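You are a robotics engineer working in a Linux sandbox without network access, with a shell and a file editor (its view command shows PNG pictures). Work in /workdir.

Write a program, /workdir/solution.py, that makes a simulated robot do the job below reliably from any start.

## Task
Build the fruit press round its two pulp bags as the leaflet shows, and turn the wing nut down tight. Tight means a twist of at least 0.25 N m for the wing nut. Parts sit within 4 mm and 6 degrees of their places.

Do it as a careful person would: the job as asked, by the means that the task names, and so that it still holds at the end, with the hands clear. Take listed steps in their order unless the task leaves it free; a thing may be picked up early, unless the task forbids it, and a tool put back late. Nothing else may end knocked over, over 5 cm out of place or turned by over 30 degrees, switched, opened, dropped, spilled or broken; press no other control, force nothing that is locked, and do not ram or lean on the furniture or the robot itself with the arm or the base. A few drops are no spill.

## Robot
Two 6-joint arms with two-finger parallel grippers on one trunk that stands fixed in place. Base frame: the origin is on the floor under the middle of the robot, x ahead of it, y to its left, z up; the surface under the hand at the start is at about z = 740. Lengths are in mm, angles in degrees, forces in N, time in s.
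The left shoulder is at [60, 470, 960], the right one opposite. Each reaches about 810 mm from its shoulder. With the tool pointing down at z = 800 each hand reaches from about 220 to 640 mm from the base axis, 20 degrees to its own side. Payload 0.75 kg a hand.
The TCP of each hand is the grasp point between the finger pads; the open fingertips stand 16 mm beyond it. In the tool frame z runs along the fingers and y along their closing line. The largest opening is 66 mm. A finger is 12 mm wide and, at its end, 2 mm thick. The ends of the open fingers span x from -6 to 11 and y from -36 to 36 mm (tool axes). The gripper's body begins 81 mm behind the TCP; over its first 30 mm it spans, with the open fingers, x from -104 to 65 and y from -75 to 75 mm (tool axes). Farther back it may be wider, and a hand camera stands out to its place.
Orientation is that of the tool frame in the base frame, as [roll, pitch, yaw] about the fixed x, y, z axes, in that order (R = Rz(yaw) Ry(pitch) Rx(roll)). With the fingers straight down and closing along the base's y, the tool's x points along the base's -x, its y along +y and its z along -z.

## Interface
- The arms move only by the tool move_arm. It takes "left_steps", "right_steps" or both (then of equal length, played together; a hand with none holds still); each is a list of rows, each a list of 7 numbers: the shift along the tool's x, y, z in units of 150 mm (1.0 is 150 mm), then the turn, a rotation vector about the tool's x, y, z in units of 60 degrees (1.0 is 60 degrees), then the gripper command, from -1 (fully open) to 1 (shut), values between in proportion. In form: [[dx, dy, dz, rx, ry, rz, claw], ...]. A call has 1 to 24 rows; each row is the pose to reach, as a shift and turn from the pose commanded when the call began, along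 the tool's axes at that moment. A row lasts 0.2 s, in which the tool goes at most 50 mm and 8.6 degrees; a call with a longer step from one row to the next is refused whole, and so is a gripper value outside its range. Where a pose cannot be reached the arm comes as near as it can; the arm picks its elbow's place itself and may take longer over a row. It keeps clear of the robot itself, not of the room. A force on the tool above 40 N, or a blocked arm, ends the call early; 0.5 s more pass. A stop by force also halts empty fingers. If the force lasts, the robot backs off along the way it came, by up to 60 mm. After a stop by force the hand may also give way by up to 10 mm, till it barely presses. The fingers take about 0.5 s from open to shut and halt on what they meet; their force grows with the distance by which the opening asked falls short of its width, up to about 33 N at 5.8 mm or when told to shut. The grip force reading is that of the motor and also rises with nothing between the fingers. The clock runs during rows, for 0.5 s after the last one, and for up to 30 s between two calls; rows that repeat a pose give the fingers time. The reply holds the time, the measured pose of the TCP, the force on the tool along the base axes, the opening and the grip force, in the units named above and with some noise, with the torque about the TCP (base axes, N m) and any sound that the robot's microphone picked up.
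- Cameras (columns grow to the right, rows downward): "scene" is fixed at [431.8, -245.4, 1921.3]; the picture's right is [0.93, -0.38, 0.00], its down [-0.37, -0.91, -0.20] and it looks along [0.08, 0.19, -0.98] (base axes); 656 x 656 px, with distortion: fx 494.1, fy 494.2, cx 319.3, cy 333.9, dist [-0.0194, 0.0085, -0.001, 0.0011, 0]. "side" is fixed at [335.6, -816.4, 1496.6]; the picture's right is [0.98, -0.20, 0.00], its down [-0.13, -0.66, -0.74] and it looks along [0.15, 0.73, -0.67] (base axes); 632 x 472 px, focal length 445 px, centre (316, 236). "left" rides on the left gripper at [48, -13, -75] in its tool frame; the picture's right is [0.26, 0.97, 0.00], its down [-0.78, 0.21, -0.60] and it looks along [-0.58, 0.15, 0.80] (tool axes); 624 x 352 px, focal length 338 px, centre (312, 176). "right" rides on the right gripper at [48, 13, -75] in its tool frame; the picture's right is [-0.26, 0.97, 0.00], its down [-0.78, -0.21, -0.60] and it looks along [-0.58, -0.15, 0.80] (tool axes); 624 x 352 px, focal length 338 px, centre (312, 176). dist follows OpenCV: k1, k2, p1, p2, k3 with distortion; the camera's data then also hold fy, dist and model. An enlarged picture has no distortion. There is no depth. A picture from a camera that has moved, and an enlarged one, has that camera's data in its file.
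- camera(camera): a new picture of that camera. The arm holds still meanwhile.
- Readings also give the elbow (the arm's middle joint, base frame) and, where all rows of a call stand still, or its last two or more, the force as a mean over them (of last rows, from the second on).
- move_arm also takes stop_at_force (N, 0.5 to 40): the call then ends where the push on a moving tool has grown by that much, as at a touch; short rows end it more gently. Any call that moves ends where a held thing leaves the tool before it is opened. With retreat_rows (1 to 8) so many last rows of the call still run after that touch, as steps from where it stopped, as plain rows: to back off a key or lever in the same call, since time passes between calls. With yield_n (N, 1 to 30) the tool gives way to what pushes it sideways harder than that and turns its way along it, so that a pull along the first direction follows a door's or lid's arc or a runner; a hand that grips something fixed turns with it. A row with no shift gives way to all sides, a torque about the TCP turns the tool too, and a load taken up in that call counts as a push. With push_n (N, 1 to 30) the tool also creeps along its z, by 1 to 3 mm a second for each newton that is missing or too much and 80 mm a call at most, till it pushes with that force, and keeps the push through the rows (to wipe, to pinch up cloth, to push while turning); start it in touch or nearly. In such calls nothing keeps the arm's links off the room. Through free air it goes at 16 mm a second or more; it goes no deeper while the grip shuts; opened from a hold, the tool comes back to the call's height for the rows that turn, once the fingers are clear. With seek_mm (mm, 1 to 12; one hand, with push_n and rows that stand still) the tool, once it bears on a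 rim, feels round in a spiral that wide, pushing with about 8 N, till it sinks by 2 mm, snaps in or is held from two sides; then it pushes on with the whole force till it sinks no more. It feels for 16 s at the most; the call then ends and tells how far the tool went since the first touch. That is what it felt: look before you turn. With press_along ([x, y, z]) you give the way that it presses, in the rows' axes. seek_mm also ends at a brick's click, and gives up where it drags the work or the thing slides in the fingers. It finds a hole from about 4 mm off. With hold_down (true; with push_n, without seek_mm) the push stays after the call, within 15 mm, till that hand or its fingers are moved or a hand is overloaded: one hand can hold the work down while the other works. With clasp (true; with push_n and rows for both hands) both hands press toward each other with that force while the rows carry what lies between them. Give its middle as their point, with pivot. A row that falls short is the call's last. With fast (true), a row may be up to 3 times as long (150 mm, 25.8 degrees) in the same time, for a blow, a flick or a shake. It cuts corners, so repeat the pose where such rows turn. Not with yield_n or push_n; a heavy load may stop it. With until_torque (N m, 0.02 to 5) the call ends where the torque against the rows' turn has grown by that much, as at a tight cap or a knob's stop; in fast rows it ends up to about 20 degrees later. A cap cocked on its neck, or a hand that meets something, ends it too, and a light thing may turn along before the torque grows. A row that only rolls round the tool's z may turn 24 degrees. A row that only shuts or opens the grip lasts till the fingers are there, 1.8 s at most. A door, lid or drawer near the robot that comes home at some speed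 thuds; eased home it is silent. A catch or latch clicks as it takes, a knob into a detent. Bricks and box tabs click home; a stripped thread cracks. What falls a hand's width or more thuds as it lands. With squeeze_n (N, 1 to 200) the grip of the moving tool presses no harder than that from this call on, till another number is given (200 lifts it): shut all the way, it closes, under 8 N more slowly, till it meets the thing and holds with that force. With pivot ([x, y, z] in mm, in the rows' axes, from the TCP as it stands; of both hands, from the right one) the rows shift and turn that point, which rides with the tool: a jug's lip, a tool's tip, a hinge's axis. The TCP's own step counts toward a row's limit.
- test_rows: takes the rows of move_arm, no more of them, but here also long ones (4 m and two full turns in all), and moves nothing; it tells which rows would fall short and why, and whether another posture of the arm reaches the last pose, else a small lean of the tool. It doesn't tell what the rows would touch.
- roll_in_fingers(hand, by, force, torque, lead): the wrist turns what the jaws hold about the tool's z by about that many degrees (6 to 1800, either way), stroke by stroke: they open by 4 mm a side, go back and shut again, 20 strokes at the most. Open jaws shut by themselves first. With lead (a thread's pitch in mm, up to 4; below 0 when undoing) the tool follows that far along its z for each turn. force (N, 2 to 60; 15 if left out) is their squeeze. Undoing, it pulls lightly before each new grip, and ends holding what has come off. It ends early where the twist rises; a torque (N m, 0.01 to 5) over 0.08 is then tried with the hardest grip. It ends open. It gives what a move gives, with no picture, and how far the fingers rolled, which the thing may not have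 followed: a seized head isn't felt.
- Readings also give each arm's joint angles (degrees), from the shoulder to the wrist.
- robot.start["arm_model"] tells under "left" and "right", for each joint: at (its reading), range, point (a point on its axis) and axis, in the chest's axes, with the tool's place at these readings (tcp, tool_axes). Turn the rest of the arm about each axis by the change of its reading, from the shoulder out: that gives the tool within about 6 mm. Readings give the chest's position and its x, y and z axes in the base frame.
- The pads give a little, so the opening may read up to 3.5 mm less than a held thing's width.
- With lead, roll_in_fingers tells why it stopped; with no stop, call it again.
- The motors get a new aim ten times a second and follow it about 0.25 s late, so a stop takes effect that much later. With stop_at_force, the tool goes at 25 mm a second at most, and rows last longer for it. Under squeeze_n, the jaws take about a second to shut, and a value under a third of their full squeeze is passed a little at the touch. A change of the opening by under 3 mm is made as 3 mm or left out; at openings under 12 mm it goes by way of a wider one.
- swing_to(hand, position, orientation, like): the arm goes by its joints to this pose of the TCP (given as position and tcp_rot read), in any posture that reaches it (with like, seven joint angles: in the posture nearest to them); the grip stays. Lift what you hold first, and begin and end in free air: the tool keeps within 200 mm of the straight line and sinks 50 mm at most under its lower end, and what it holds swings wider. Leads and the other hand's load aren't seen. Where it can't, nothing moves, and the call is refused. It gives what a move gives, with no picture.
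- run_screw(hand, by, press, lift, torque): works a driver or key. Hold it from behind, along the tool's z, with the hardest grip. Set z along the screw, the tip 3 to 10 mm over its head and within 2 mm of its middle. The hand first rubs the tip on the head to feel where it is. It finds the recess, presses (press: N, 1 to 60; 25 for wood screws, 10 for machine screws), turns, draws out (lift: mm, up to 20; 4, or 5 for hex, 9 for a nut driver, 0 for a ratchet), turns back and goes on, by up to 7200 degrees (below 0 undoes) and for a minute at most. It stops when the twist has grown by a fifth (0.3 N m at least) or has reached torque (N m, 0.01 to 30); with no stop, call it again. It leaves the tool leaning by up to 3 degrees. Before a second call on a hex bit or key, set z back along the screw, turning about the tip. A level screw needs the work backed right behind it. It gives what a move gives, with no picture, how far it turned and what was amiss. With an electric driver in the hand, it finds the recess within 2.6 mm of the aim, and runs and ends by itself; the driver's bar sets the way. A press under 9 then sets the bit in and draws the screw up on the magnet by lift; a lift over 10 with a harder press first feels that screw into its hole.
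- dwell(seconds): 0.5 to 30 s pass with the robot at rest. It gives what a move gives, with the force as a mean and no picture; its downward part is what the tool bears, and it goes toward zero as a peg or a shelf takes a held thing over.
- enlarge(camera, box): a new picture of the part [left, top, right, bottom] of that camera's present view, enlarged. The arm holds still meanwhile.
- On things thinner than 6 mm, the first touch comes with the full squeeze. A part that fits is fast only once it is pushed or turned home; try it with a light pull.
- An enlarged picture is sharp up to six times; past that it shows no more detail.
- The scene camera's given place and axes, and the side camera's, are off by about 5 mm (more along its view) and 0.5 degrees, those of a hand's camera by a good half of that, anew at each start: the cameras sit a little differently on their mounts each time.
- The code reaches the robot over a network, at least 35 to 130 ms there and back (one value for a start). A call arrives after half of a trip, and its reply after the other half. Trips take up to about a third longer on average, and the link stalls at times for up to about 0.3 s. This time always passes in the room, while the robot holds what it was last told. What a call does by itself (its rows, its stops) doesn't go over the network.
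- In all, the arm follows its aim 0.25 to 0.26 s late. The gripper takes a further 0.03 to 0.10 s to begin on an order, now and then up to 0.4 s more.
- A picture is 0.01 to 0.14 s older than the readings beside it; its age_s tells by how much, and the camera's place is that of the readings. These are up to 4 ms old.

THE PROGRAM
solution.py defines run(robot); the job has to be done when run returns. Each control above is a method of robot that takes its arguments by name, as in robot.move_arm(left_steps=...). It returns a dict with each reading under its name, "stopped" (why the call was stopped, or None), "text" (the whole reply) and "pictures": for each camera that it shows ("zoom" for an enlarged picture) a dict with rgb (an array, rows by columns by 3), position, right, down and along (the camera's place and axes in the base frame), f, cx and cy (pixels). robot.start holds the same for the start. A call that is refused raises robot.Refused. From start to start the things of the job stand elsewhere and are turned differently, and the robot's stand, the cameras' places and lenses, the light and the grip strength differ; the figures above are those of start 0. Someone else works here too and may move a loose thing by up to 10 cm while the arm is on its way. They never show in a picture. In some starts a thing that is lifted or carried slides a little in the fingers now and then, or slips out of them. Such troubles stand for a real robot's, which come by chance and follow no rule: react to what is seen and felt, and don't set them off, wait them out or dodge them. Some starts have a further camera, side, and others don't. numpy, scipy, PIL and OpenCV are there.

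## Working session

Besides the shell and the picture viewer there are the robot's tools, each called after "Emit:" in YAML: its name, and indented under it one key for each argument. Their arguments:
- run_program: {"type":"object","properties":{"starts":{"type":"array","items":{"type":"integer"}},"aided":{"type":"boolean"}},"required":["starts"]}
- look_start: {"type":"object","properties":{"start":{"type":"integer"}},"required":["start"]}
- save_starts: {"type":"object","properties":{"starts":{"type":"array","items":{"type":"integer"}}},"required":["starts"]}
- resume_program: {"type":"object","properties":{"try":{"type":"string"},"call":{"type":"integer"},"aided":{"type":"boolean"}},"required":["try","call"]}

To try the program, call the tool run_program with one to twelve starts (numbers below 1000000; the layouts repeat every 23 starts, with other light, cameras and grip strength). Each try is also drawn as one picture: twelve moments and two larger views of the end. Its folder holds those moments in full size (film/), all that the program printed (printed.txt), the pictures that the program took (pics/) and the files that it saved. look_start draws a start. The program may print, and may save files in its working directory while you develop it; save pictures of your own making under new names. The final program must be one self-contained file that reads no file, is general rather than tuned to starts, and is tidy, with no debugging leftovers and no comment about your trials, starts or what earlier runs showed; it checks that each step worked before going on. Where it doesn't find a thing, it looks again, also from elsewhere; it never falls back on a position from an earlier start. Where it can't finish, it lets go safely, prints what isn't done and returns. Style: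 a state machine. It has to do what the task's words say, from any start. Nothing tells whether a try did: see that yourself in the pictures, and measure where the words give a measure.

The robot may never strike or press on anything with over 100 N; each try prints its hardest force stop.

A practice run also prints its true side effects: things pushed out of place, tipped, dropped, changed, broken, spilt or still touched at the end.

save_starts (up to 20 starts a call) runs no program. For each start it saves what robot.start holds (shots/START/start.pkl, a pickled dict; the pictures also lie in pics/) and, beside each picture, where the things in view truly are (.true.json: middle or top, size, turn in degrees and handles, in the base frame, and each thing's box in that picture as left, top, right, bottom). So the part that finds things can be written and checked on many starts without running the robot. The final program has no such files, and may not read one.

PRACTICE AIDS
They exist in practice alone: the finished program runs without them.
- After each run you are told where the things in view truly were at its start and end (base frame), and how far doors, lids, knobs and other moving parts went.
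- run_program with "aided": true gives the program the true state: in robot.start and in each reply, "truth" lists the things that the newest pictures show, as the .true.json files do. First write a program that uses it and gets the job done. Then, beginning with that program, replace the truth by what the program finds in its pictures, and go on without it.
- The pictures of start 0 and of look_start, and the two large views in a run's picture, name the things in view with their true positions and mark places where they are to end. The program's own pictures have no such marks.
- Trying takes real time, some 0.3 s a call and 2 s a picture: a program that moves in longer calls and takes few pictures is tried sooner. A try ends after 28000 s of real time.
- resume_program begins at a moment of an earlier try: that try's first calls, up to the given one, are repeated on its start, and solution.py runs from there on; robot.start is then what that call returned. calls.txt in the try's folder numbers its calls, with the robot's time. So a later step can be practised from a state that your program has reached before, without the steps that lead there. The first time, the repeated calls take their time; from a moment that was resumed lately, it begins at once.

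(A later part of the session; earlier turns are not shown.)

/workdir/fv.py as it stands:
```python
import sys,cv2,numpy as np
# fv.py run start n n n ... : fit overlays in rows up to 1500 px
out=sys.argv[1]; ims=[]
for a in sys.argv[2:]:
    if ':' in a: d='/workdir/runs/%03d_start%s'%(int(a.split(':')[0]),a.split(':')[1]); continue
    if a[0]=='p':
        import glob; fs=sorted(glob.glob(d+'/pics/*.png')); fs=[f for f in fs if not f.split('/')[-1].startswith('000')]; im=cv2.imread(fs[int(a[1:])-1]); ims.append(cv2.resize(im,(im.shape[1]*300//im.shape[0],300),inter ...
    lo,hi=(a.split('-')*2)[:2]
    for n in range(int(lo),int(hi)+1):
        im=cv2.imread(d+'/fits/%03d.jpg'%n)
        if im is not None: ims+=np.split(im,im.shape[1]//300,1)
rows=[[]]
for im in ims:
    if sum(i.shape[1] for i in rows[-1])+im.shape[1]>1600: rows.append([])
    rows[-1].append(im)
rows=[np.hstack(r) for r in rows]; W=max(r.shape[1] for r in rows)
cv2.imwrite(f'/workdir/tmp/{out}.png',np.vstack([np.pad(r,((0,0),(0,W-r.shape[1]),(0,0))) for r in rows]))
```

```bash
cd /workdir && W=200 ./lg 18 13 35 300 | grep -v "cam \|pan q"
```

```text
42s c35 swing l [0 -60 122 0 112 0] 1 err [-8.4 -1.1 0.6 1.4 0.1 -7.7]
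46s c36 swing r [25 12 103 73 51 30] 1 err [-0.3 -0.7 -0 0.7 0.3 -0.3]
47s c37 glide r 4mm miss [1.1 -1.1 8.1] F [-5 -4 1] open 66.0
49s c39 swing r [9 36 78 74 86 28] 1 err [-0.3 -0.4 0.2 0.6 0.3 -0.1]
50s c40 glide r 8mm miss [0.3 1.4 3.1] F [-2 -0 1] open 66.0
53s c42 swing r [43 11 103 38 46 34] 1 err [-0 -1.1 -0.1 -0.1 -0.1 -0.5]
54s c43 glide r 12mm miss [1.3 2.3 1.5] F [-3 -2 1] open 66.0
57s c45 swing r [11 24 95 60 95 20] 2 err [-0.3 0.5 -0.6 0.4 0.5 -0.2]
58s c46 glide r 6mm miss [1.3 0.3 4.9] F [10 2 -3] open 66.0
61s c48 swing r [29 6 100 7 86 64] 1 err [-0.3 -0.7 0.1 -0 -0.4 -0.6]
62s c49 glide r 9mm miss [1.7 0.6 -1.5] F [0 -0 3] open 66.0
64s c51 swing r [11 16 85 12 72 53] 1 err [-0.4 0.1 -0.3 0.7 0.2 -0.2]
65s c52 glide r 5mm miss [0.8 -0 0.7] F [1 -0 3] open 66.0
68s c54 swing r [-3 47 52 53 103 12] 1 err [-0.3 -0.4 0.5 0.5 0.1 -0.3]
69s c55 glide r 7mm miss [-0.7 0.8 -0.3] F [3 -1 2] open 66.0
72s c57 swing r [0 -60 122 0 112 0] 1 err [-11.9 -0.9 0.6 1.7 0.1 -11.1]
72s c57 survey hoo[-125,250,762]q60 bag[-72,-307,796]q72 bag[88,-217,796]q68 nut[-179,-216,766]q66 pla[-212,30,759]q81 boa[-12,-446,759]q58 boa[-160,-442,760]q55 blo[-71,-197,765]q73 blo[-197,-59,765]
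72s c57 cal left [-0.1 0 -0.6 0.7 -0 3.4] [-2.9 -3.1 1.6 0.1 -0.2 -0.1]
72s c57 cal right [0.2 0 -0.2 -2 -0.3 -2.2] [-2.7 -2.3 1.8 0.1 0 0 ]
72s c57 CHOOSE nut 
72s c57 PICK nut take nut[-179 -216 766] right w34 pad[0 0 5] dir[0.15,0.08,-0.98] q[45 33 98 -3 39 23] way[-30 -16 61] score 9.9 skew 0
84s c58 jaws r 44 -> 44.0 force 0.2
88s c59 swing r [47 21 105 -3 44 24] 1 err [-0.1 -0.5 0.2 -0.5 -0.2 -0.2]
89s c60 glide r 1mm miss [1.4 0 2.1] F [-5 -5 0] open 44.0
89s c61 fit1 take nut q0.80 views [25] d [0.3 0.1 0.3 0.3 -0.4 0.1] at [-178.8 -216.3 766.1]
91s c62 glide r 35mm miss [1.1 1.6 2 ] F [-4 -4 2] open 44.0
91s c63 fit2 take nut q0.81 views [25,26] d [0.2 -0.1 0.5 0.4 -0.3 0 ] at [-178.9 -216.5 766.3]
92s c64 glide r 35mm miss [2.1 0.2 1.6] F [-5 -4 4] open 44.0
94s c65 glide r 3mm miss [-0.7 1.1 0.8] F [-4 -4 1] open 44.0
95s c66 jaws r 0 -> 32.0 force 33.1
97s c67 glide r 72mm miss [-0.2 1.5 2 ] F [0 1 -7] open 32.0
97s c68 fit3 <genexpr> nut q0.82 views [27] d [-0.8 0.2 -0.7 -0.1 0.1 -0.1] at [-179 -214.7 838.8]
97s c68 fit4 <genexpr> nut q0.82 views [27] d [-0.7 -1.1 0 -0.2 0.1 0.1] at [-179 -214.8 838.9]
97s c68 CARRY nut 
97s c68 HAND_OVER nut pass take nut[-243 2 920] left w12 pad[33 0 10] dir[-0.54,-0.84,0.07] q[26 42 97 87 97 58] way[43 53 17] score 2.7 skew 0
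100s c69 swing r [59 30 80 26 35 -4] 2 err [0.1 -0.8 0.6 0 0.2 -0.1]
100s c70 glide r 2mm miss [-0.1 -1.2 4.6] F [-2 -4 -0] open 32.0
102s c71 jaws l 22 -> 22.0 force 0.0
106s c72 swing l [18 42 91 82 104 62] 1 err [0.4 -0.3 -0.1 0.1 -0.2 0.4]
107s c73 glide l 7mm miss [-3 -1.2 3.9] F [8 -4 -4] open 22.0
107s c74 fit5 take nut q0.83 views [28] d [-0.1 0.8 -0.4 -1 -0.1 -0.2] at [-243.5 1.5 924.2]
109s c75 glide l 34mm miss [-2 -0.7 1.6] F [1 -0 3] open 22.0
109s c76 fit6 take nut q0.87 views [28,29] d [0.1 1 -0.4 -1 0 -0.1] at [-243.3 1.7 924.3]
111s c77 glide l 34mm miss [-1.3 -0.8 1.3] F [1 -0 1] open 22.0
112s c78 glide l 2mm miss [-0.5 0.2 0.2] F [-5 2 2] open 22.0
114s c79 jaws l 0 -> 11.6 force 32.8
115s c80 jaws r 44 -> 44.0 force 0.0
117s c81 glide r 72mm miss [1 -1.4 1.3] F [5 8 -1] open 44.0
118s c82 glide l 1mm miss [-0.3 0.2 -0.9] F [0 -1 -4] open 11.6
118s c83 fit7 <genexpr> nut q0.81 views [30] d [-0.2 0.9 -0.6 -0.1 0 -0.1] at [-243.4 3.3 923.6]
118s c83 fit8 <genexpr> nut q0.81 views [30] d [-0.3 0.3 -0.6 -0 0.2 0 ] at [-243.6 3.3 923.5]
118s c83 CARRY nut 
118s c83 PUT nut put [0 0 987] drop 2 q[27 46 93 151 84 18] in[[0.0,0.0,35.0],[0.0,0.0,70.0]] back[-34 60 -13] score 4.9
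124s c84 swing l [27 37 94 150 77 22] 3 err [0.4 -0.6 0.3 0 0.3 0.7]
125s c85 jaws r 66 -> 66.0 force 0.0
132s c87 swing r [29 43 57 94 48 84] 2 err [-0.2 0.5 -0.3 0.5 0.2 0.2]
133s c88 glide r 7mm miss [-0.3 0.9 2.9] F [-10 -6 -0] open 66.0
134s c89 glide l 7mm miss [1.1 0.9 -2.4] F [-4 2 -3] open 11.6
134s c92 fit9 measure_load nut q0.81 views [31,32,33] d [0.1 0.2 2 0.2 -5.9 -0.2] at [2.3 1.2 1069.5]
137s c93 glide l 66mm miss [-0.5 -0.5 5.1] F [-6 4 2] open 11.6
137s c96 fit10 measure_load nut q0.80 views [34,35,36] d [0.1 -0 0.2 -0.1 -0.3 0.1] at [0.3 -0.1 1008.8]
138s c97 glide l 6mm miss [-0.2 -0.4 3.2] F [1 -1 1] open 11.6
139s c98 glide l 5mm miss [-1 -1.9 -1.3] F [-7 3 3] open 11.6
140s c99 glide l 3mm miss [1.5 0.1 -1.5] F [7 -4 -10] open 11.6
141s c100 glide l 2mm miss [-0.3 -0.3 -1.1] F [7 -4 -7] open 11.6
142s c101 glide l 1mm miss [0.8 0.4 -1 ] F [2 -1 -7] open 11.6
144s c102 glide l* 6mm miss [-0.5 -0.3 3 ] F [-6 3 2] open 11.6
145s c103 glide l* 2mm miss [-0.4 -0.6 3.8] F [0 0 1] open 11.6
145s c106 fit11 measure_load nut q0.78 views [37,38,39] d [0.1 -0.1 0.1 -0.3 -0.1 0.2] at [0.2 -0.1 990.4]
146s c107 jaws l 17 -> 17.6 force 0.1
149s c108 glide l 70mm miss [-0.3 -0.3 -0.2] F [6 -3 -7] open 17.6
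149s c108 CHECK nut 
149s c111 fit12 inspect nut q0.80 views [40,41,42] d [-0.1 -0.1 0.2 -0.2 -0.3 -0.2] at [-0.1 -0.1 987.4]
149s c111 CRANK left (0,180,50) [55 34 85 65 -54 -56]
151s c112 jaws l 0 -> 0.0 force 22.6
160s c114 swing l [46 21 105 35 -42 -32] 2 err [-0 0.5 -0.2 -0.5 0.2 -0 ]
161s c115 jaws r 66 -> 66.0 force 0.1
162s c116 swing r [29 43 57 95 49 84] 1 err [-0.1 0.4 -0.5 0.1 -0.1 0.5]
163s c117 glide r 5mm miss [0.2 1.3 1.8] F [-10 -6 -1] open 66.0
163s c120 fit13 look_at_nut nut q0.80 views [43,44,45] d [-0 0 0.2 0.1 -0 -0.1] at [-0.1 -0 987.6]
163s c120 NUT asked 0 went 0 z 987.60 yaw 120 gap 968.60
164s c121 glide l 4mm miss [0.6 0.1 -0.5] F [7 -7 -4] open 0.0
169s c122 glide l* 79mm miss [1.6 0.7 -2.7] F [2 0 -4] open 0.0
169s c124 fit14 look_at_nut nut q0.82 views [46,47] d [-0 0.1 -0.7 0.1 0.1 10.4] at [-0.1 0 986.9]
169s c124 NUT asked 142 went 132 z 986.92 yaw -12 gap 967.92
173s c125 glide l 86mm miss [0.5 -1.2 2.6] F [-4 7 1] open 0.0
180s c127 glide l* 85mm miss [0.5 -0.1 -3.6] F [1 0 -4] open 0.0
180s c129 fit15 look_at_nut nut q0.82 views [48,49] d [0 0 -1 0.1 -0 8.7] at [-0.1 0 985.9]
180s c129 NUT asked 190 went 182 z 985.95 yaw 166 gap 966.95
184s c130 glide l 86mm miss [-1.4 0.7 0.9] F [-4 7 1] open 0.0
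191s c132 glide l* 88mm miss [2.3 1 -0.7] F [1 0 -4] open 0.0
191s c134 fit16 look_at_nut nut q0.82 views [50,51] d [0 0 -0.9 -0 0 8.2] at [-0.1 0.1 985 ]
191s c134 NUT asked 189 went 181 z 985.01 yaw -14 gap 966.01
195s c135 glide l 88mm miss [-0.5 -1 0.1] F [-4 6 1] open 0.0
202s c137 glide l* 89mm miss [3.5 1.9 -3 ] F [1 1 -4] open 0.0
202s c139 fit17 look_at_nut nut q0.80 views [52,53] d [0 -0 -0.9 -0 0 11.6] at [-0.1 0 984.1]
202s c139 NUT asked 188 went 177 z 984.13 yaw 169 gap 965.13
205s c140 glide l 89mm miss [-0.2 -0.9 0.4] F [-4 6 1] open 0.0
213s c142 glide l* 88mm miss [2.7 1 -3.3] F [3 -0 -4] open 0.0
213s c144 fit18 look_at_nut nut q0.82 views [54,55] d [0 0 -0.8 -0 -0.1 9.3] at [-0.1 0.1 983.3]
213s c144 NUT asked 192 went 182 z 983.29 yaw -13 gap 964.29
216s c145 glide l 86mm miss [1.4 -0.2 0.8] F [-4 8 1] open 0.0
224s c147 glide l* 85mm miss [1.5 1.9 -3.9] F [3 0 -5] open 0.0
224s c149 fit19 look_at_nut nut q0.81 views [56,57] d [0 -0 -0.9 0.1 0 9.9] at [-0.1 0.1 982.4]
224s c149 NUT asked 189 went 179 z 982.35 yaw 168 gap 963.35
227s c150 glide l 86mm miss [-0.2 0.9 -0.2] F [-4 6 2] open 0.0
235s c152 glide l* 87mm miss [2.3 1.1 -1.5] F [1 0 -5] open 0.0
235s c154 fit20 look_at_nut nut q0.81 views [58,59] d [0 0 -0.9 0 -0 8.3] at [-0 0.1 981.5]
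235s c154 NUT asked 190 went 182 z 981.48 yaw -14 gap 962.48
238s c155 glide l 87mm miss [-0.3 0.5 0.1] F [-4 7 1] open 0.0
246s c157 glide l* 87mm miss [2.6 0.9 -0.5] F [2 -0 -5] open 0.0
246s c159 fit21 look_at_nut nut q0.81 views [60,61] d [0.1 -0 -1 0 0 8.7] at [0 0 980.5]
246s c159 NUT asked 188 went 180 z 980.46 yaw 166 gap 961.46
246s c159 TWIST left dir [-1 -0.2 0 ] x [-0 0 -1] q [52 40 84 65 -58 -53] angle 100.0
248s c160 jaws l 44 -> 44.0 force 0.0
248s c160 PRINT TIGHTEN: a pose is out of the left arm's reach
248s c160 RECOVER [] 
248s c160 CRANK left (10,180,50) [54 32 83 80 -47 -69]
249s c161 jaws l 0 -> 0.0 force 25.7
255s c162 swing l [54 28 87 79 -47 -69] 2 err [0.1 0.2 0 -0.1 0.2 0.4]
256s c163 jaws r 66 -> 66.0 force 0.0
257s c164 swing r [29 44 58 95 49 83] 1 err [-0 0.2 0.1 0.6 -0 0.1]
258s c165 glide r 3mm miss [0.2 -0.6 -3.6] F [-11 -6 -1] open 66.0
258s c168 fit22 look_at_nut nut q0.80 views [62,63,64] d [-0 0 -0.1 -0 -0.1 -0 ] at [-0 0 980.4]
258s c168 NUT asked 0 went 0 z 980.37 yaw 166 gap 961.37
260s c169 glide l 2mm miss [0.4 0.7 -3.2] F [3 -4 -3] open 0.0
267s c171 glide l* 83mm miss [0.2 1 -1.2] F [3 -1 -5] open 0.0
267s c173 fit23 look_at_nut nut q0.81 views [65,66] d [-0.1 0 -0.9 -0 -0.1 5.1] at [-0.1 0.1 979.4]
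267s c173 NUT asked 189 went 184 z 979.44 yaw -17 gap 960.44
271s c174 glide l 85mm miss [-1 -0.1 -0.4] F [-4 7 0] open 0.0
278s c176 glide l* 88mm miss [3.1 1.3 0.4] F [2 -1 -5] open 0.0
278s c178 fit24 look_at_nut nut q0.82 views [67,68] d [0 -0 -0.9 -0 -0.1 7.3] at [-0 0.1 978.6]
278s c178 NUT asked 185 went 178 z 978.58 yaw 165 gap 959.58
282s c179 glide l 87mm miss [0 -0.9 0.2] F [-5 7 -0] open 0.0
289s c181 glide l* 87mm miss [3 0.6 1 ] F [1 -2 -4] open 0.0
289s c183 fit25 look_at_nut nut q0.82 views [69,70] d [0 -0 -0.9 -0 -0 7 ] at [-0 0.1 977.6]
289s c183 NUT asked 187 went 180 z 977.65 yaw -15 gap 958.65
292s c184 glide l 86mm miss [0.3 -0.1 0.1] F [-4 6 2] open 0.0
300s c186 glide l* 86mm miss [2.5 1.2 0.8] F [4 -2 -4] open 0.0
300s c188 fit26 look_at_nut nut q0.82 views [71,72] d [0 0 -0.9 -0 -0 6.7] at [-0 0.1 976.8]
300s c188 NUT asked 187 went 180 z 976.75 yaw 164 gap 957.75
303s c189 glide l 85mm miss [0.3 0.4 0.1] F [-4 8 1] open 0.0
311s c191 glide l* 59mm miss [-22 -23.8 -17.3] F [-6 -1 -10] open 0.0
311s c194 fit27 look_at_nut nut q0.23 views [73,74,75] d [-0.4 0 0.9 0.3 0.4 0.8] at [-0.4 0.1 977.6]
311s c194 PRINT CRANK: the nut does not show clearly
311s c194 RECOVER [] 
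313s c195 jaws l 22 -> 20.8 force 0.1
315s c196 glide l 82mm miss [3.7 12.1 -2.3] F [3 6 -6] open 21.2
315s c196 CRANK left (10,180,50) [54 33 83 79 -47 -68]
317s c197 jaws l 0 -> 0.0 force 23.1
322s c198 swing l [54 27 89 77 -46 -67] 2 err [0.5 -0.1 -0.1 0.3 0.7 -0.5]
323s c199 jaws r 66 -> 66.0 force 0.1
324s c200 swing r [29 44 58 96 49 82] 1 err [-0.4 0.1 0 0.3 0.6 0.4]
325s c201 glide r 5mm miss [-0 -0.9 -2.8] F [-10 -7 -0] open 66.0
325s c202 PRESS MOVED to [28.1 49.5 -3 ]
325s c204 fit28 look_at_nut nut q0.80 views [76,77,78] d [-0.2 0 -0.4 -0.1 -0.1 105.8] at [27.9 49.6 976.4]
325s c204 NUT asked 0 went 74 z 976.35 yaw 81 gap 957.35
328s c205 glide l 109mm miss [-0.8 -4.6 -1 ] F [6 -4 -4] open 0.0
333s c206 glide l* 62mm miss [-0 -5.2 3.3] F [2 -1 -4] open 0.0
333s c209 fit29 look_at_nut nut q0.26 views [79,80,81] d [0.6 -0.3 -0.5 0.2 -0.1 -7.8] at [28.5 49.2 975.8]
333s c209 PRINT CRANK: the nut does not show clearly
333s c209 RECOVER [] 
333s c209 CRANK left (10,180,50) [49 32 85 78 -47 -67]
335s c210 jaws l 0 -> 0.0 force 23.2
340s c211 swing l [49 26 91 77 -46 -66] 2 err [0.4 -0.1 -0 0.6 0.5 -0.8]
341s c212 jaws r 66 -> 66.0 force 0.1
343s c213 swing r [33 52 55 121 39 81] 1 err [0.1 0.2 -0.3 0.3 -0 0.3]
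344s c214 glide r 4mm miss [0.3 1.6 -1.8] F [-11 -8 1] open 66.0
344s c217 fit30 look_at_nut nut q0.26 views [82,83,84] d [-1.1 -0.1 -1.8 -0 -0.1 5.9] at [26.9 49.4 974.5]
344s c217 PRINT CRANK: the nut does not show clearly
344s c217 RECOVER [] 
346s c218 jaws l 22 -> 22.0 force 0.1
348s c219 glide l 72mm miss [-1.8 -1.6 0.2] F [6 -7 -4] open 22.0
348s c219 CRANK left (10,180,50) [49 32 85 78 -47 -67]
349s c220 jaws l 0 -> 0.0 force 26.4
356s c222 swing r [0 -60 122 0 112 0] 1 err [-7.1 -0.4 0.4 1.9 0.1 -6.3]
357s c223 swing l [49 26 91 77 -46 -66] 1 err [-0.1 -0 -0 0.2 0.6 -0.3]
359s c224 jaws r 66 -> 66.0 force 0.1
366s c226 swing r [33 52 55 121 39 81] 1 err [0.2 0.2 0.1 0.8 -0 -0.4]
366s c227 glide r 3mm miss [1.2 0.3 -2.1] F [-11 -8 2] open 66.0
366s c230 fit31 look_at_nut nut q0.26 views [85,86,87] d [-0.6 -0.2 -1.5 -0 0.1 6.5] at [27.3 49.3 974.9]
366s c230 PRINT CRANK: the nut does not show clearly
366s c230 FINISH [] 
374s c232 swing l [0 -60 122 0 112 0] 1 err [-8.7 -0.5 0.4 2.3 0.5 -8.4]
381s c234 swing r [0 -60 122 0 112 0] 1 err [-8.5 -0.5 0.9 2.1 -0.6 -7.6]
381s c234 PRINT the press is built
381s c234 {'move_arm': 614,'enlarge': 72,'camera': 70}
```

```bash
cd /workdir && grep -n "def swing" -A22 tmp/src_v2/45_arm.py; W=220 ./lg 18 23 57 140 | grep -v "cam \|pan q"
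```

```text
117:    def swing(self, q):
118-        """Goes to the readings q by the joints, in halves where the tool would sweep far or sink."""
119-        way = forward(self.hand, np.linspace(self.q, q, 9))[:, :3, 3]
120-        if (np.linalg.norm(way - np.linspace(way[0], way[-1], 9), axis=1).max() > 150
121-                or way[:, 2].min() < way[[0, -1], 2].min() - 30):
122-            self.swing((self.q + q) / 2)
123-            return self.swing(q)
124-        aim = q - self.slack.lag(q, q - self.q)
125-        T = forward(self.hand, aim)
126-        self.call(self.robot.swing_to, hand=self.hand, position=T[:3, 3].tolist(), orientation=roll_pitch_yaw(T),
127-                  like=np.insert(aim, 2, 0).tolist())
128-        self.aim = T
129-
130-    def play(self, aims, **options):
131-        for first in range(0, len(aims), 24):
132-            steps = twist(inv(self.aim) @ aims[first:first + 24]) / [150, 150, 150, 60, 60, 60]
133-            rows = np.c_[steps, np.full(len(steps), self.claw)].tolist()
134-            self.call(self.robot.move_arm, **{f"{self.hand}_steps": rows}, **options)
135-            self.aim = aims[first:first + 24][-1]
136-
137-    def glide(self, *tools, pace=14.0, free=True):
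138-        """Moves the tool on straight lines through world poses, by pace mm a row. Free: it touches nothing."""
139-        path, changes, here = [self.q], [], self.tool
75s c58 swing r [0 -60 122 0 112 0] 1 err [-7.7 -0.8 0.5 1.4 -0.3 -7.1]
75s c58 survey hoo[-158,234,762]q73 bag[106,-192,796]q73 bag[71,-409,795]q68 nut[-62,-458,756]q75 pla[-86,-209,759]q80 boa[6,-194,764]q74 boa[-212,-385,763]q71 blo[-95,-316,764]q69 blo[-245,-200,752]q60 sle[-166,-155,792
75s c58 cal left [-0 -0.2 0.1 0.4 1.2 8.6] [2.6 -1.1 1.4 -0 0 -0.1]
75s c58 cal right [0.1 0.2 -0 -0.7 -0.5 0.2] [-0.9 2.1 -4.6 0 -0.2 -0.2]
75s c58 CHOOSE sleeve 
75s c58 PICK sleeve take sleeve[-166 -155 792] right w19 pad[0 -0 31] dir[0.11,0.99,-0.01] q[18 46 129 -65 -87 5] way[0 0 70] score 11.2 skew 0
86s c59 jaws r 29 -> 29.1 force 0.1
93s c61 swing r [17 31 133 -66 -83 14] 1 err [0.8 0.4 -0.3 0.2 -0.3 0.7]
94s c62 glide r 4mm miss [-2.3 3.3 3.4] F [4 2 -6] open 29.1
94s c63 fit1 take sleeve q0.00 views [25] d [0 0 -0 0 0 0] at [-165.6 -155.2 792.4]
96s c64 glide r 37mm miss [2.3 1.2 1.6] F [-4 -0 4] open 29.1
96s c65 fit2 take sleeve q0.59 views [25,26] d [1 -1.6 1.2 11.4 -3.6 0.4] at [-164.6 -156.8 793.6]
96s c65 PRINT PICK: the sleeve lies otherwise than it seemed
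96s c65 RECOVER sleeve 
96s c65 SURVEY sleeve 
103s c67 swing r [0 -60 122 0 112 0] 1 err [-7.1 -0.6 0.6 1.4 0 -6.4]
108s c77 swing l [31 11 104 70 41 31] 1 err [0.3 0.8 -0.7 0.6 -0.3 -0 ]
110s c78 glide l 3mm miss [-0.5 -1.2 -0.8] F [5 -2 -2] open 66.0
111s c80 swing l [12 35 79 70 81 20] 1 err [-0.2 0.1 -0.4 0.6 0.1 0.3]
112s c81 glide l 8mm miss [-0.1 -1.5 0.4] F [6 -0 1] open 66.0
115s c83 swing l [47 11 103 30 40 38] 1 err [0.2 -0.3 0.2 -0.4 -0 0.4]
116s c84 glide l 6mm miss [1.5 -1 0.2] F [-4 5 -1] open 66.0
119s c86 swing l [13 20 104 63 84 22] 2 err [-0.1 0.2 0.5 0.5 0.3 -0.5]
120s c87 glide l 4mm miss [0.5 -0.5 0.9] F [3 -1 -4] open 66.0
123s c89 swing l [33 7 100 3 84 62] 1 err [-0.2 -0.3 -0.1 -0 0.1 0.1]
124s c90 glide l 9mm miss [-1.5 0.4 -2.4] F [1 -1 2] open 66.0
126s c92 swing l [15 14 89 6 66 52] 1 err [-0.3 0.1 -0.3 0.5 0.1 -0.1]
127s c93 glide l 6mm miss [0.7 2 -1.5] F [1 0 3] open 66.0
130s c95 swing l [-1 43 58 48 96 4] 1 err [-0.3 -0 -0.1 0.8 0.4 0.1]
131s c96 glide l 8mm miss [-0.9 -0.7 -0.2] F [13 -0 -1] open 66.0
135s c98 swing l [0 -60 122 0 112 0] 1 err [-7.4 -0.9 1 1.2 0.1 -6.9]
139s c99 swing r [31 13 102 72 42 39] 1 err [-0.3 0.3 0.2 0.7 0.6 -0.6]
140s c100 glide r 3mm miss [-0.3 -1.6 -2 ] F [-6 -4 0] open 29.1
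142s c102 swing r [13 36 77 71 82 29] 1 err [-0.6 0.2 -0.4 -0.1 0.7 -0.2]
143s c103 glide r 12mm miss [-1.5 2.6 2.1] F [9 2 -2] open 29.1
145s c105 swing r [46 13 101 32 42 46] 1 err [0.2 -0.4 -0.1 -0.5 -0 0.2]
146s c106 glide r 7mm miss [1.4 -1.2 -0.1] F [-4 -4 -1] open 29.1
150s c108 swing r [13 21 103 65 84 30] 2 err [-0.5 0.3 -0.1 0.1 0.7 -0.4]
151s c109 glide r 8mm miss [-1.4 0.5 2.4] F [9 2 -2] open 29.1
153s c111 swing r [33 8 99 4 85 70] 1 err [0.1 -0.3 0 -0.5 0.2 0.1]
154s c112 glide r 8mm miss [1.3 -1.7 -2.1] F [1 1 4] open 29.1
156s c114 swing r [15 16 88 7 67 61] 1 err [-0.9 -0.2 0.2 0.5 0 -0.8]
158s c115 glide r 6mm miss [0.2 -1.3 1.1] F [0 0 3] open 29.1
160s c117 swing r [0 45 56 50 97 13] 1 err [-0.4 -0.2 0.1 0 0.3 -0.1]
162s c118 glide r 10mm miss [-1.5 1.9 -1.3] F [-4 -0 0] open 29.1
165s c120 swing r [0 -60 122 0 112 0] 1 err [-9.2 -0.5 0.3 1.2 0 -8.2]
165s c120 survey hoo[-158,234,762]q78 bag[106,-192,796]q73 bag[71,-409,795]q65 nut[-63,-458,757]q76 pla[-86,-209,759]q82 boa[6,-194,764]q69 boa[-212,-385,762]q69 blo[-95,-316,764]q68 blo[-238,-229,780]q65 sle[-166,-155,7
165s c120 cal left [-0 -0.3 0.1 0.5 1.2 8.7] [2.6 -1.3 1.2 0 0.1 -0.1]
165s c120 cal right [0.1 0.2 0 -0.7 -0.5 0.2] [-1 2.1 -4.7 0 -0.2 -0.2]
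165s c120 CHOOSE sleeve 
165s c120 PICK sleeve take sleeve[-166 -155 792] right w19 pad[0 0 31] dir[0.0,-0.01,-1.0] q[46 24 102 1 55 -74] way[11 -20 66] score 6.0 skew 0
174s c121 jaws r 29 -> 29.1 force 0.1
178s c122 swing r [43 17 99 1 65 -77] 1 err [0.3 -0.1 -0.5 -0.6 0.3 -0.1]
179s c123 glide r 4mm miss [4 -0.4 1.9] F [2 1 2] open 29.1
179s c124 fit3 take sleeve q0.61 views [50] d [0.5 -1.9 2.4 0.2 0.3 -0.1] at [-165 -156.8 794.9]
181s c125 glide r 35mm miss [0.9 1.9 -0.2] F [-0 0 3] open 29.1
181s c126 fit4 take sleeve q0.69 views [50,51] d [0.7 -2.5 4.3 0.5 0.3 -0.1] at [-164.9 -157.5 796.7]
182s c127 glide r 32mm miss [0.3 0.6 1.1] F [2 2 2] open 29.1
184s c128 jaws r 0 -> 18.0 force 27.7
186s c129 glide r 73mm miss [0.7 -0.8 3.5] F [-0 0 -5] open 18.0
186s c130 fit5 <genexpr> sleeve q0.72 views [52] d [1 0.8 -0.2 0.5 -1 0.1] at [-164 -157.6 870.5]
186s c130 fit6 <genexpr> sleeve q0.72 views [52] d [1.4 1.5 0.8 0.1 -1.2 0 ] at [-164 -157.7 870.6]
186s c130 CARRY sleeve 
186s c130 HAND_OVER sleeve pass take sleeve[-195 93 920] left w19 pad[-0 0 -31] dir[-0.6,-0.5,-0.63] q[35 37 82 49 82 50] way[28 24 59] score 1.8 skew 0
190s c131 swing r [72 25 85 -32 39 -128] 2 err [0 0.2 -0.5 -0.9 0.5 -0 ]
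191s c132 glide r 2mm miss [2.6 0.5 0.7] F [2 7 -3] open 18.0
192s c133 jaws l 29 -> 29.1 force 0.0
196s c134 swing l [31 34 74 47 92 55] 1 err [0.1 0.3 -0.8 0.1 -0.1 0.3]
197s c135 glide l 5mm miss [2.3 0.5 -1.1] F [10 -6 -2] open 29.1
197s c136 fit7 take sleeve q0.43 views [53] d [0.6 3.3 -0.5 0.5 -0.8 0.1] at [-191.8 96.7 920 ]
199s c137 glide l 35mm miss [0.3 -0.1 0.2] F [2 -1 2] open 29.1
199s c138 fit8 take sleeve q0.45 views [53,54] d [1 3.5 0.9 0.5 -1 0.3] at [-191.4 96.9 921.5]
199s c138 PRINT HAND_OVER: the sleeve is not where it was
199s c138 RECOVER sleeve 
199s c138 CARRY sleeve 
199s c138 HAND_OVER sleeve pass take sleeve[-195 93 920] left w19 pad[-0 0 -31] dir[-0.6,-0.5,-0.63] q[35 37 82 49 82 50] way[28 24 59] score 1.8 skew 0
203s c139 swing l [0 -60 122 0 112 0] 1 err [-5 -0.5 0.6 1.1 -0.1 -4.5]
204s c140 swing r [72 25 85 -32 39 -128] 1 err [-0 -0 -0.5 -0.6 0.3 -0 ]
```

```bash
cd /workdir && python fv.py a 18:23 1-8 18:26 1-12; W=220 ./lg 18 26 57 210 | grep -v "cam \|pan q\|swing\|glide\|jaws"
```

```text
69s c58 survey hoo[-173,225,761]q75 bag[34,-367,796]q66 bag[127,-198,795]q72 nut[-165,-356,766]q72 pla[-193,-252,759]q75 boa[-23,-181,764]q77 boa[-28,-375,764]q73 blo[-108,-387,765]q67 blo[125,-321,763]q69 sle[-165,-155,
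69s c58 cal left [-0.2 0.1 0 2.4 -1.1 1 ] [-1.4 -0.6 -2 -0 0.1 0.1]
69s c58 cal right [-0 -0.2 -0.2 -0.2 0.9 -3.3] [-1.6 1.7 3.5 -0 -0.1 -0.1]
69s c58 CHOOSE sleeve 
69s c58 PICK sleeve take sleeve[-165 -155 793] right w19 pad[0 0 31] dir[-0.49,0.87,-0.0] q[28 56 90 89 90 -143] way[0 0 70] score 6.9 skew 0
87s c63 fit1 take sleeve q0.00 views [25] d [0 0 -0 0 0 0] at [-165.4 -155.3 792.9]
89s c65 fit2 take sleeve q0.42 views [25,26] d [-0.1 0 -0.1 0.1 0.3 0 ] at [-165.4 -155.2 792.8]
89s c65 PRINT PICK: the sleeve is not where it was
89s c65 RECOVER sleeve 
89s c65 SURVEY sleeve 
160s c121 survey hoo[-173,225,762]q73 bag[127,-198,795]q74 bag[34,-366,796]q68 nut[-165,-355,769]q70 pla[-193,-252,759]q69 boa[-23,-181,764]q75 boa[-28,-375,764]q71 blo[-108,-387,765]q71 blo[125,-321,763]q69 sle[-165,-15
160s c121 cal left [-0.2 0.1 0 2.4 -1.2 1 ] [-1.2 -0.7 -1.9 0 0.1 0.1]
160s c121 cal right [0 -0.1 -0.3 -0.1 0.8 -3.4] [-2.3 2.1 3.7 0.1 -0.2 -0.1]
160s c121 CHOOSE sleeve 
160s c121 PICK sleeve take sleeve[-165 -155 793] right w19 pad[0 0 31] dir[-0.01,0.0,-1.0] q[54 36 81 1 63 -101] way[22 -9 66] score 6.7 skew 0
175s c125 fit3 take sleeve q0.66 views [50] d [1.6 -1 3.2 -0.1 -0.6 -0 ] at [-163.6 -156.3 796.1]
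176s c127 fit4 take sleeve q0.66 views [50,51] d [2 -1.3 4.4 0 -0.5 0.2] at [-163.2 -156.5 797.3]
181s c131 fit5 <genexpr> sleeve q0.71 views [52] d [1.4 1.4 -0.8 -0.3 -0.2 0.1] at [-163.1 -155.8 872.7]
181s c131 fit6 <genexpr> sleeve q0.71 views [52] d [2.3 1.7 1.2 -0.5 -0.3 0 ] at [-163.1 -155.8 873 ]
181s c131 CARRY sleeve 
181s c131 HAND_OVER sleeve pass take sleeve[-137 -14 1000] left w19 pad[-0 -0 -31] dir[-0.19,-0.81,-0.55] q[30 23 92 61 65 53] way[13 57 38] score 1.9 skew 0
190s c137 fit7 take sleeve q0.57 views [53] d [-0.1 3.6 -1.8 1 -0.1 0.6] at [-134.8 -10 1000.8]
192s c139 fit8 take sleeve q0.59 views [53,54] d [-0.3 3.9 -1.5 1 -0.4 0.5] at [-135 -9.8 1001.1]
199s c145 fit9 <genexpr> sleeve q0.59 views [55] d [0.4 -1.1 -0.2 -0 1.4 0.4] at [-134.5 -10.1 1001.9]
199s c145 fit10 <genexpr> sleeve q0.62 views [55] d [-0.4 -0.2 -0.6 0 1.1 0.2] at [-134.5 -10 1002.3]
199s c145 CARRY sleeve 
199s c145 PUT sleeve put [0 0 858] drop 3 q[27 25 96 -63 -51 48] in[[0.0,0.0,35.0],[0.0,0.0,70.0]] back[-24 66 -1] score 1.8
210s c152 fit11 measure_load sleeve q0.60 views [56,57] d [-1.8 0.6 2.5 -1.4 -1.8 0.1] at [2.3 -1.6 1101.9]
213s c155 fit12 measure_load sleeve q0.65 views [58,59] d [0 -0 0.3 0 0.1 0.1] at [-1.5 -0.8 1033.3]
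232s c172 fit13 measure_load sleeve q0.66 views [60,61,62] d [-0.6 -1.2 0.1 -0.1 0.3 -0 ] at [0 -0.7 860.9]
235s c174 CHECK sleeve 
235s c177 fit14 inspect sleeve q0.64 views [63,64,65] d [-0.7 -0.3 1.1 -0 0 0.1] at [-0.7 -0.3 859.1]
235s c177 CHOOSE stave 
235s c177 PICK stave take stave[3 384 813] left w10 pad[0 0 42] dir[0.79,0.59,-0.18] q[24 34 124 63 -69 -21] way[-56 -41 -11] score 15.3 skew 0
244s c181 fit15 take stave q0.73 views [66] d [-1.3 -0.5 -0.6 0.4 -0.3 -1 ] at [1.9 383.9 812.1]
245s c183 fit16 take stave q0.79 views [66,67] d [-2.4 -1.7 -1.4 0.8 -1 -0.9] at [0.8 382.7 811.3]
251s c188 fit17 <genexpr> stave q0.73 views [68] d [-1.6 -2.3 -6.2 -3.2 17.8 -3.5] at [-11.9 367.3 886 ]
251s c188 fit18 <genexpr> stave q0.72 views [68] d [-1.2 -1.5 -6.4 -3.3 17 -3.2] at [-11.7 367.5 886 ]
251s c188 CARRY stave 
251s c188 PUT stave put [55 18 852] drop 2 q[21 53 78 -62 -69 37] in[[0.0,0.0,35.0],[0.0,0.0,70.0]] back[0 0 70] score 4.4
263s c195 fit19 measure_load stave q0.40 views [69,70] d [2.6 1.9 0.7 16 7.6 9.2] at [65.1 24.5 956.6]
263s c195 PRINT PUT: the stave does not show clearly in the hand
263s c195 RECOVER stave 
263s c195 CARRY stave 
263s c195 PUT stave put [55 18 852] drop 2 q[21 53 78 -62 -69 37] in[[0.0,0.0,35.0],[0.0,0.0,70.0]] back[0 0 70] score 4.6
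269s c202 fit20 measure_load stave q0.28 views [71,72] d [-0.8 -1.5 4.6 -3.7 -1.6 -6.9] at [48.6 10.1 955.7]
269s c202 PRINT PUT: the stave does not show clearly in the hand
269s c202 RECOVER stave 
269s c202 CARRY stave 
269s c202 PUT stave put [55 18 852] drop 2 q[21 53 78 -62 -69 37] in[[0.0,0.0,35.0],[0.0,0.0,70.0]] back[0 0 70] score 4.6
274s c209 fit21 measure_load stave q0.26 views [73,74] d [-0.5 1.8 2.1 4.6 6.9 6.9] at [61.3 22.7 959.6]
274s c209 PRINT PUT: the stave does not show clearly in the hand
274s c209 RECOVER stave 
274s c209 CARRY stave 
274s c209 LAY_DOWN stave 
274s c209 PRINT LAY_DOWN: the stave cannot be laid down as it is held
274s c209 FINISH stave 
274s c209 PRINT FINISH: the stave cannot be laid down as it is held
274s c209 {'move_arm': 413,'enlarge': 53,'camera': 57}
```

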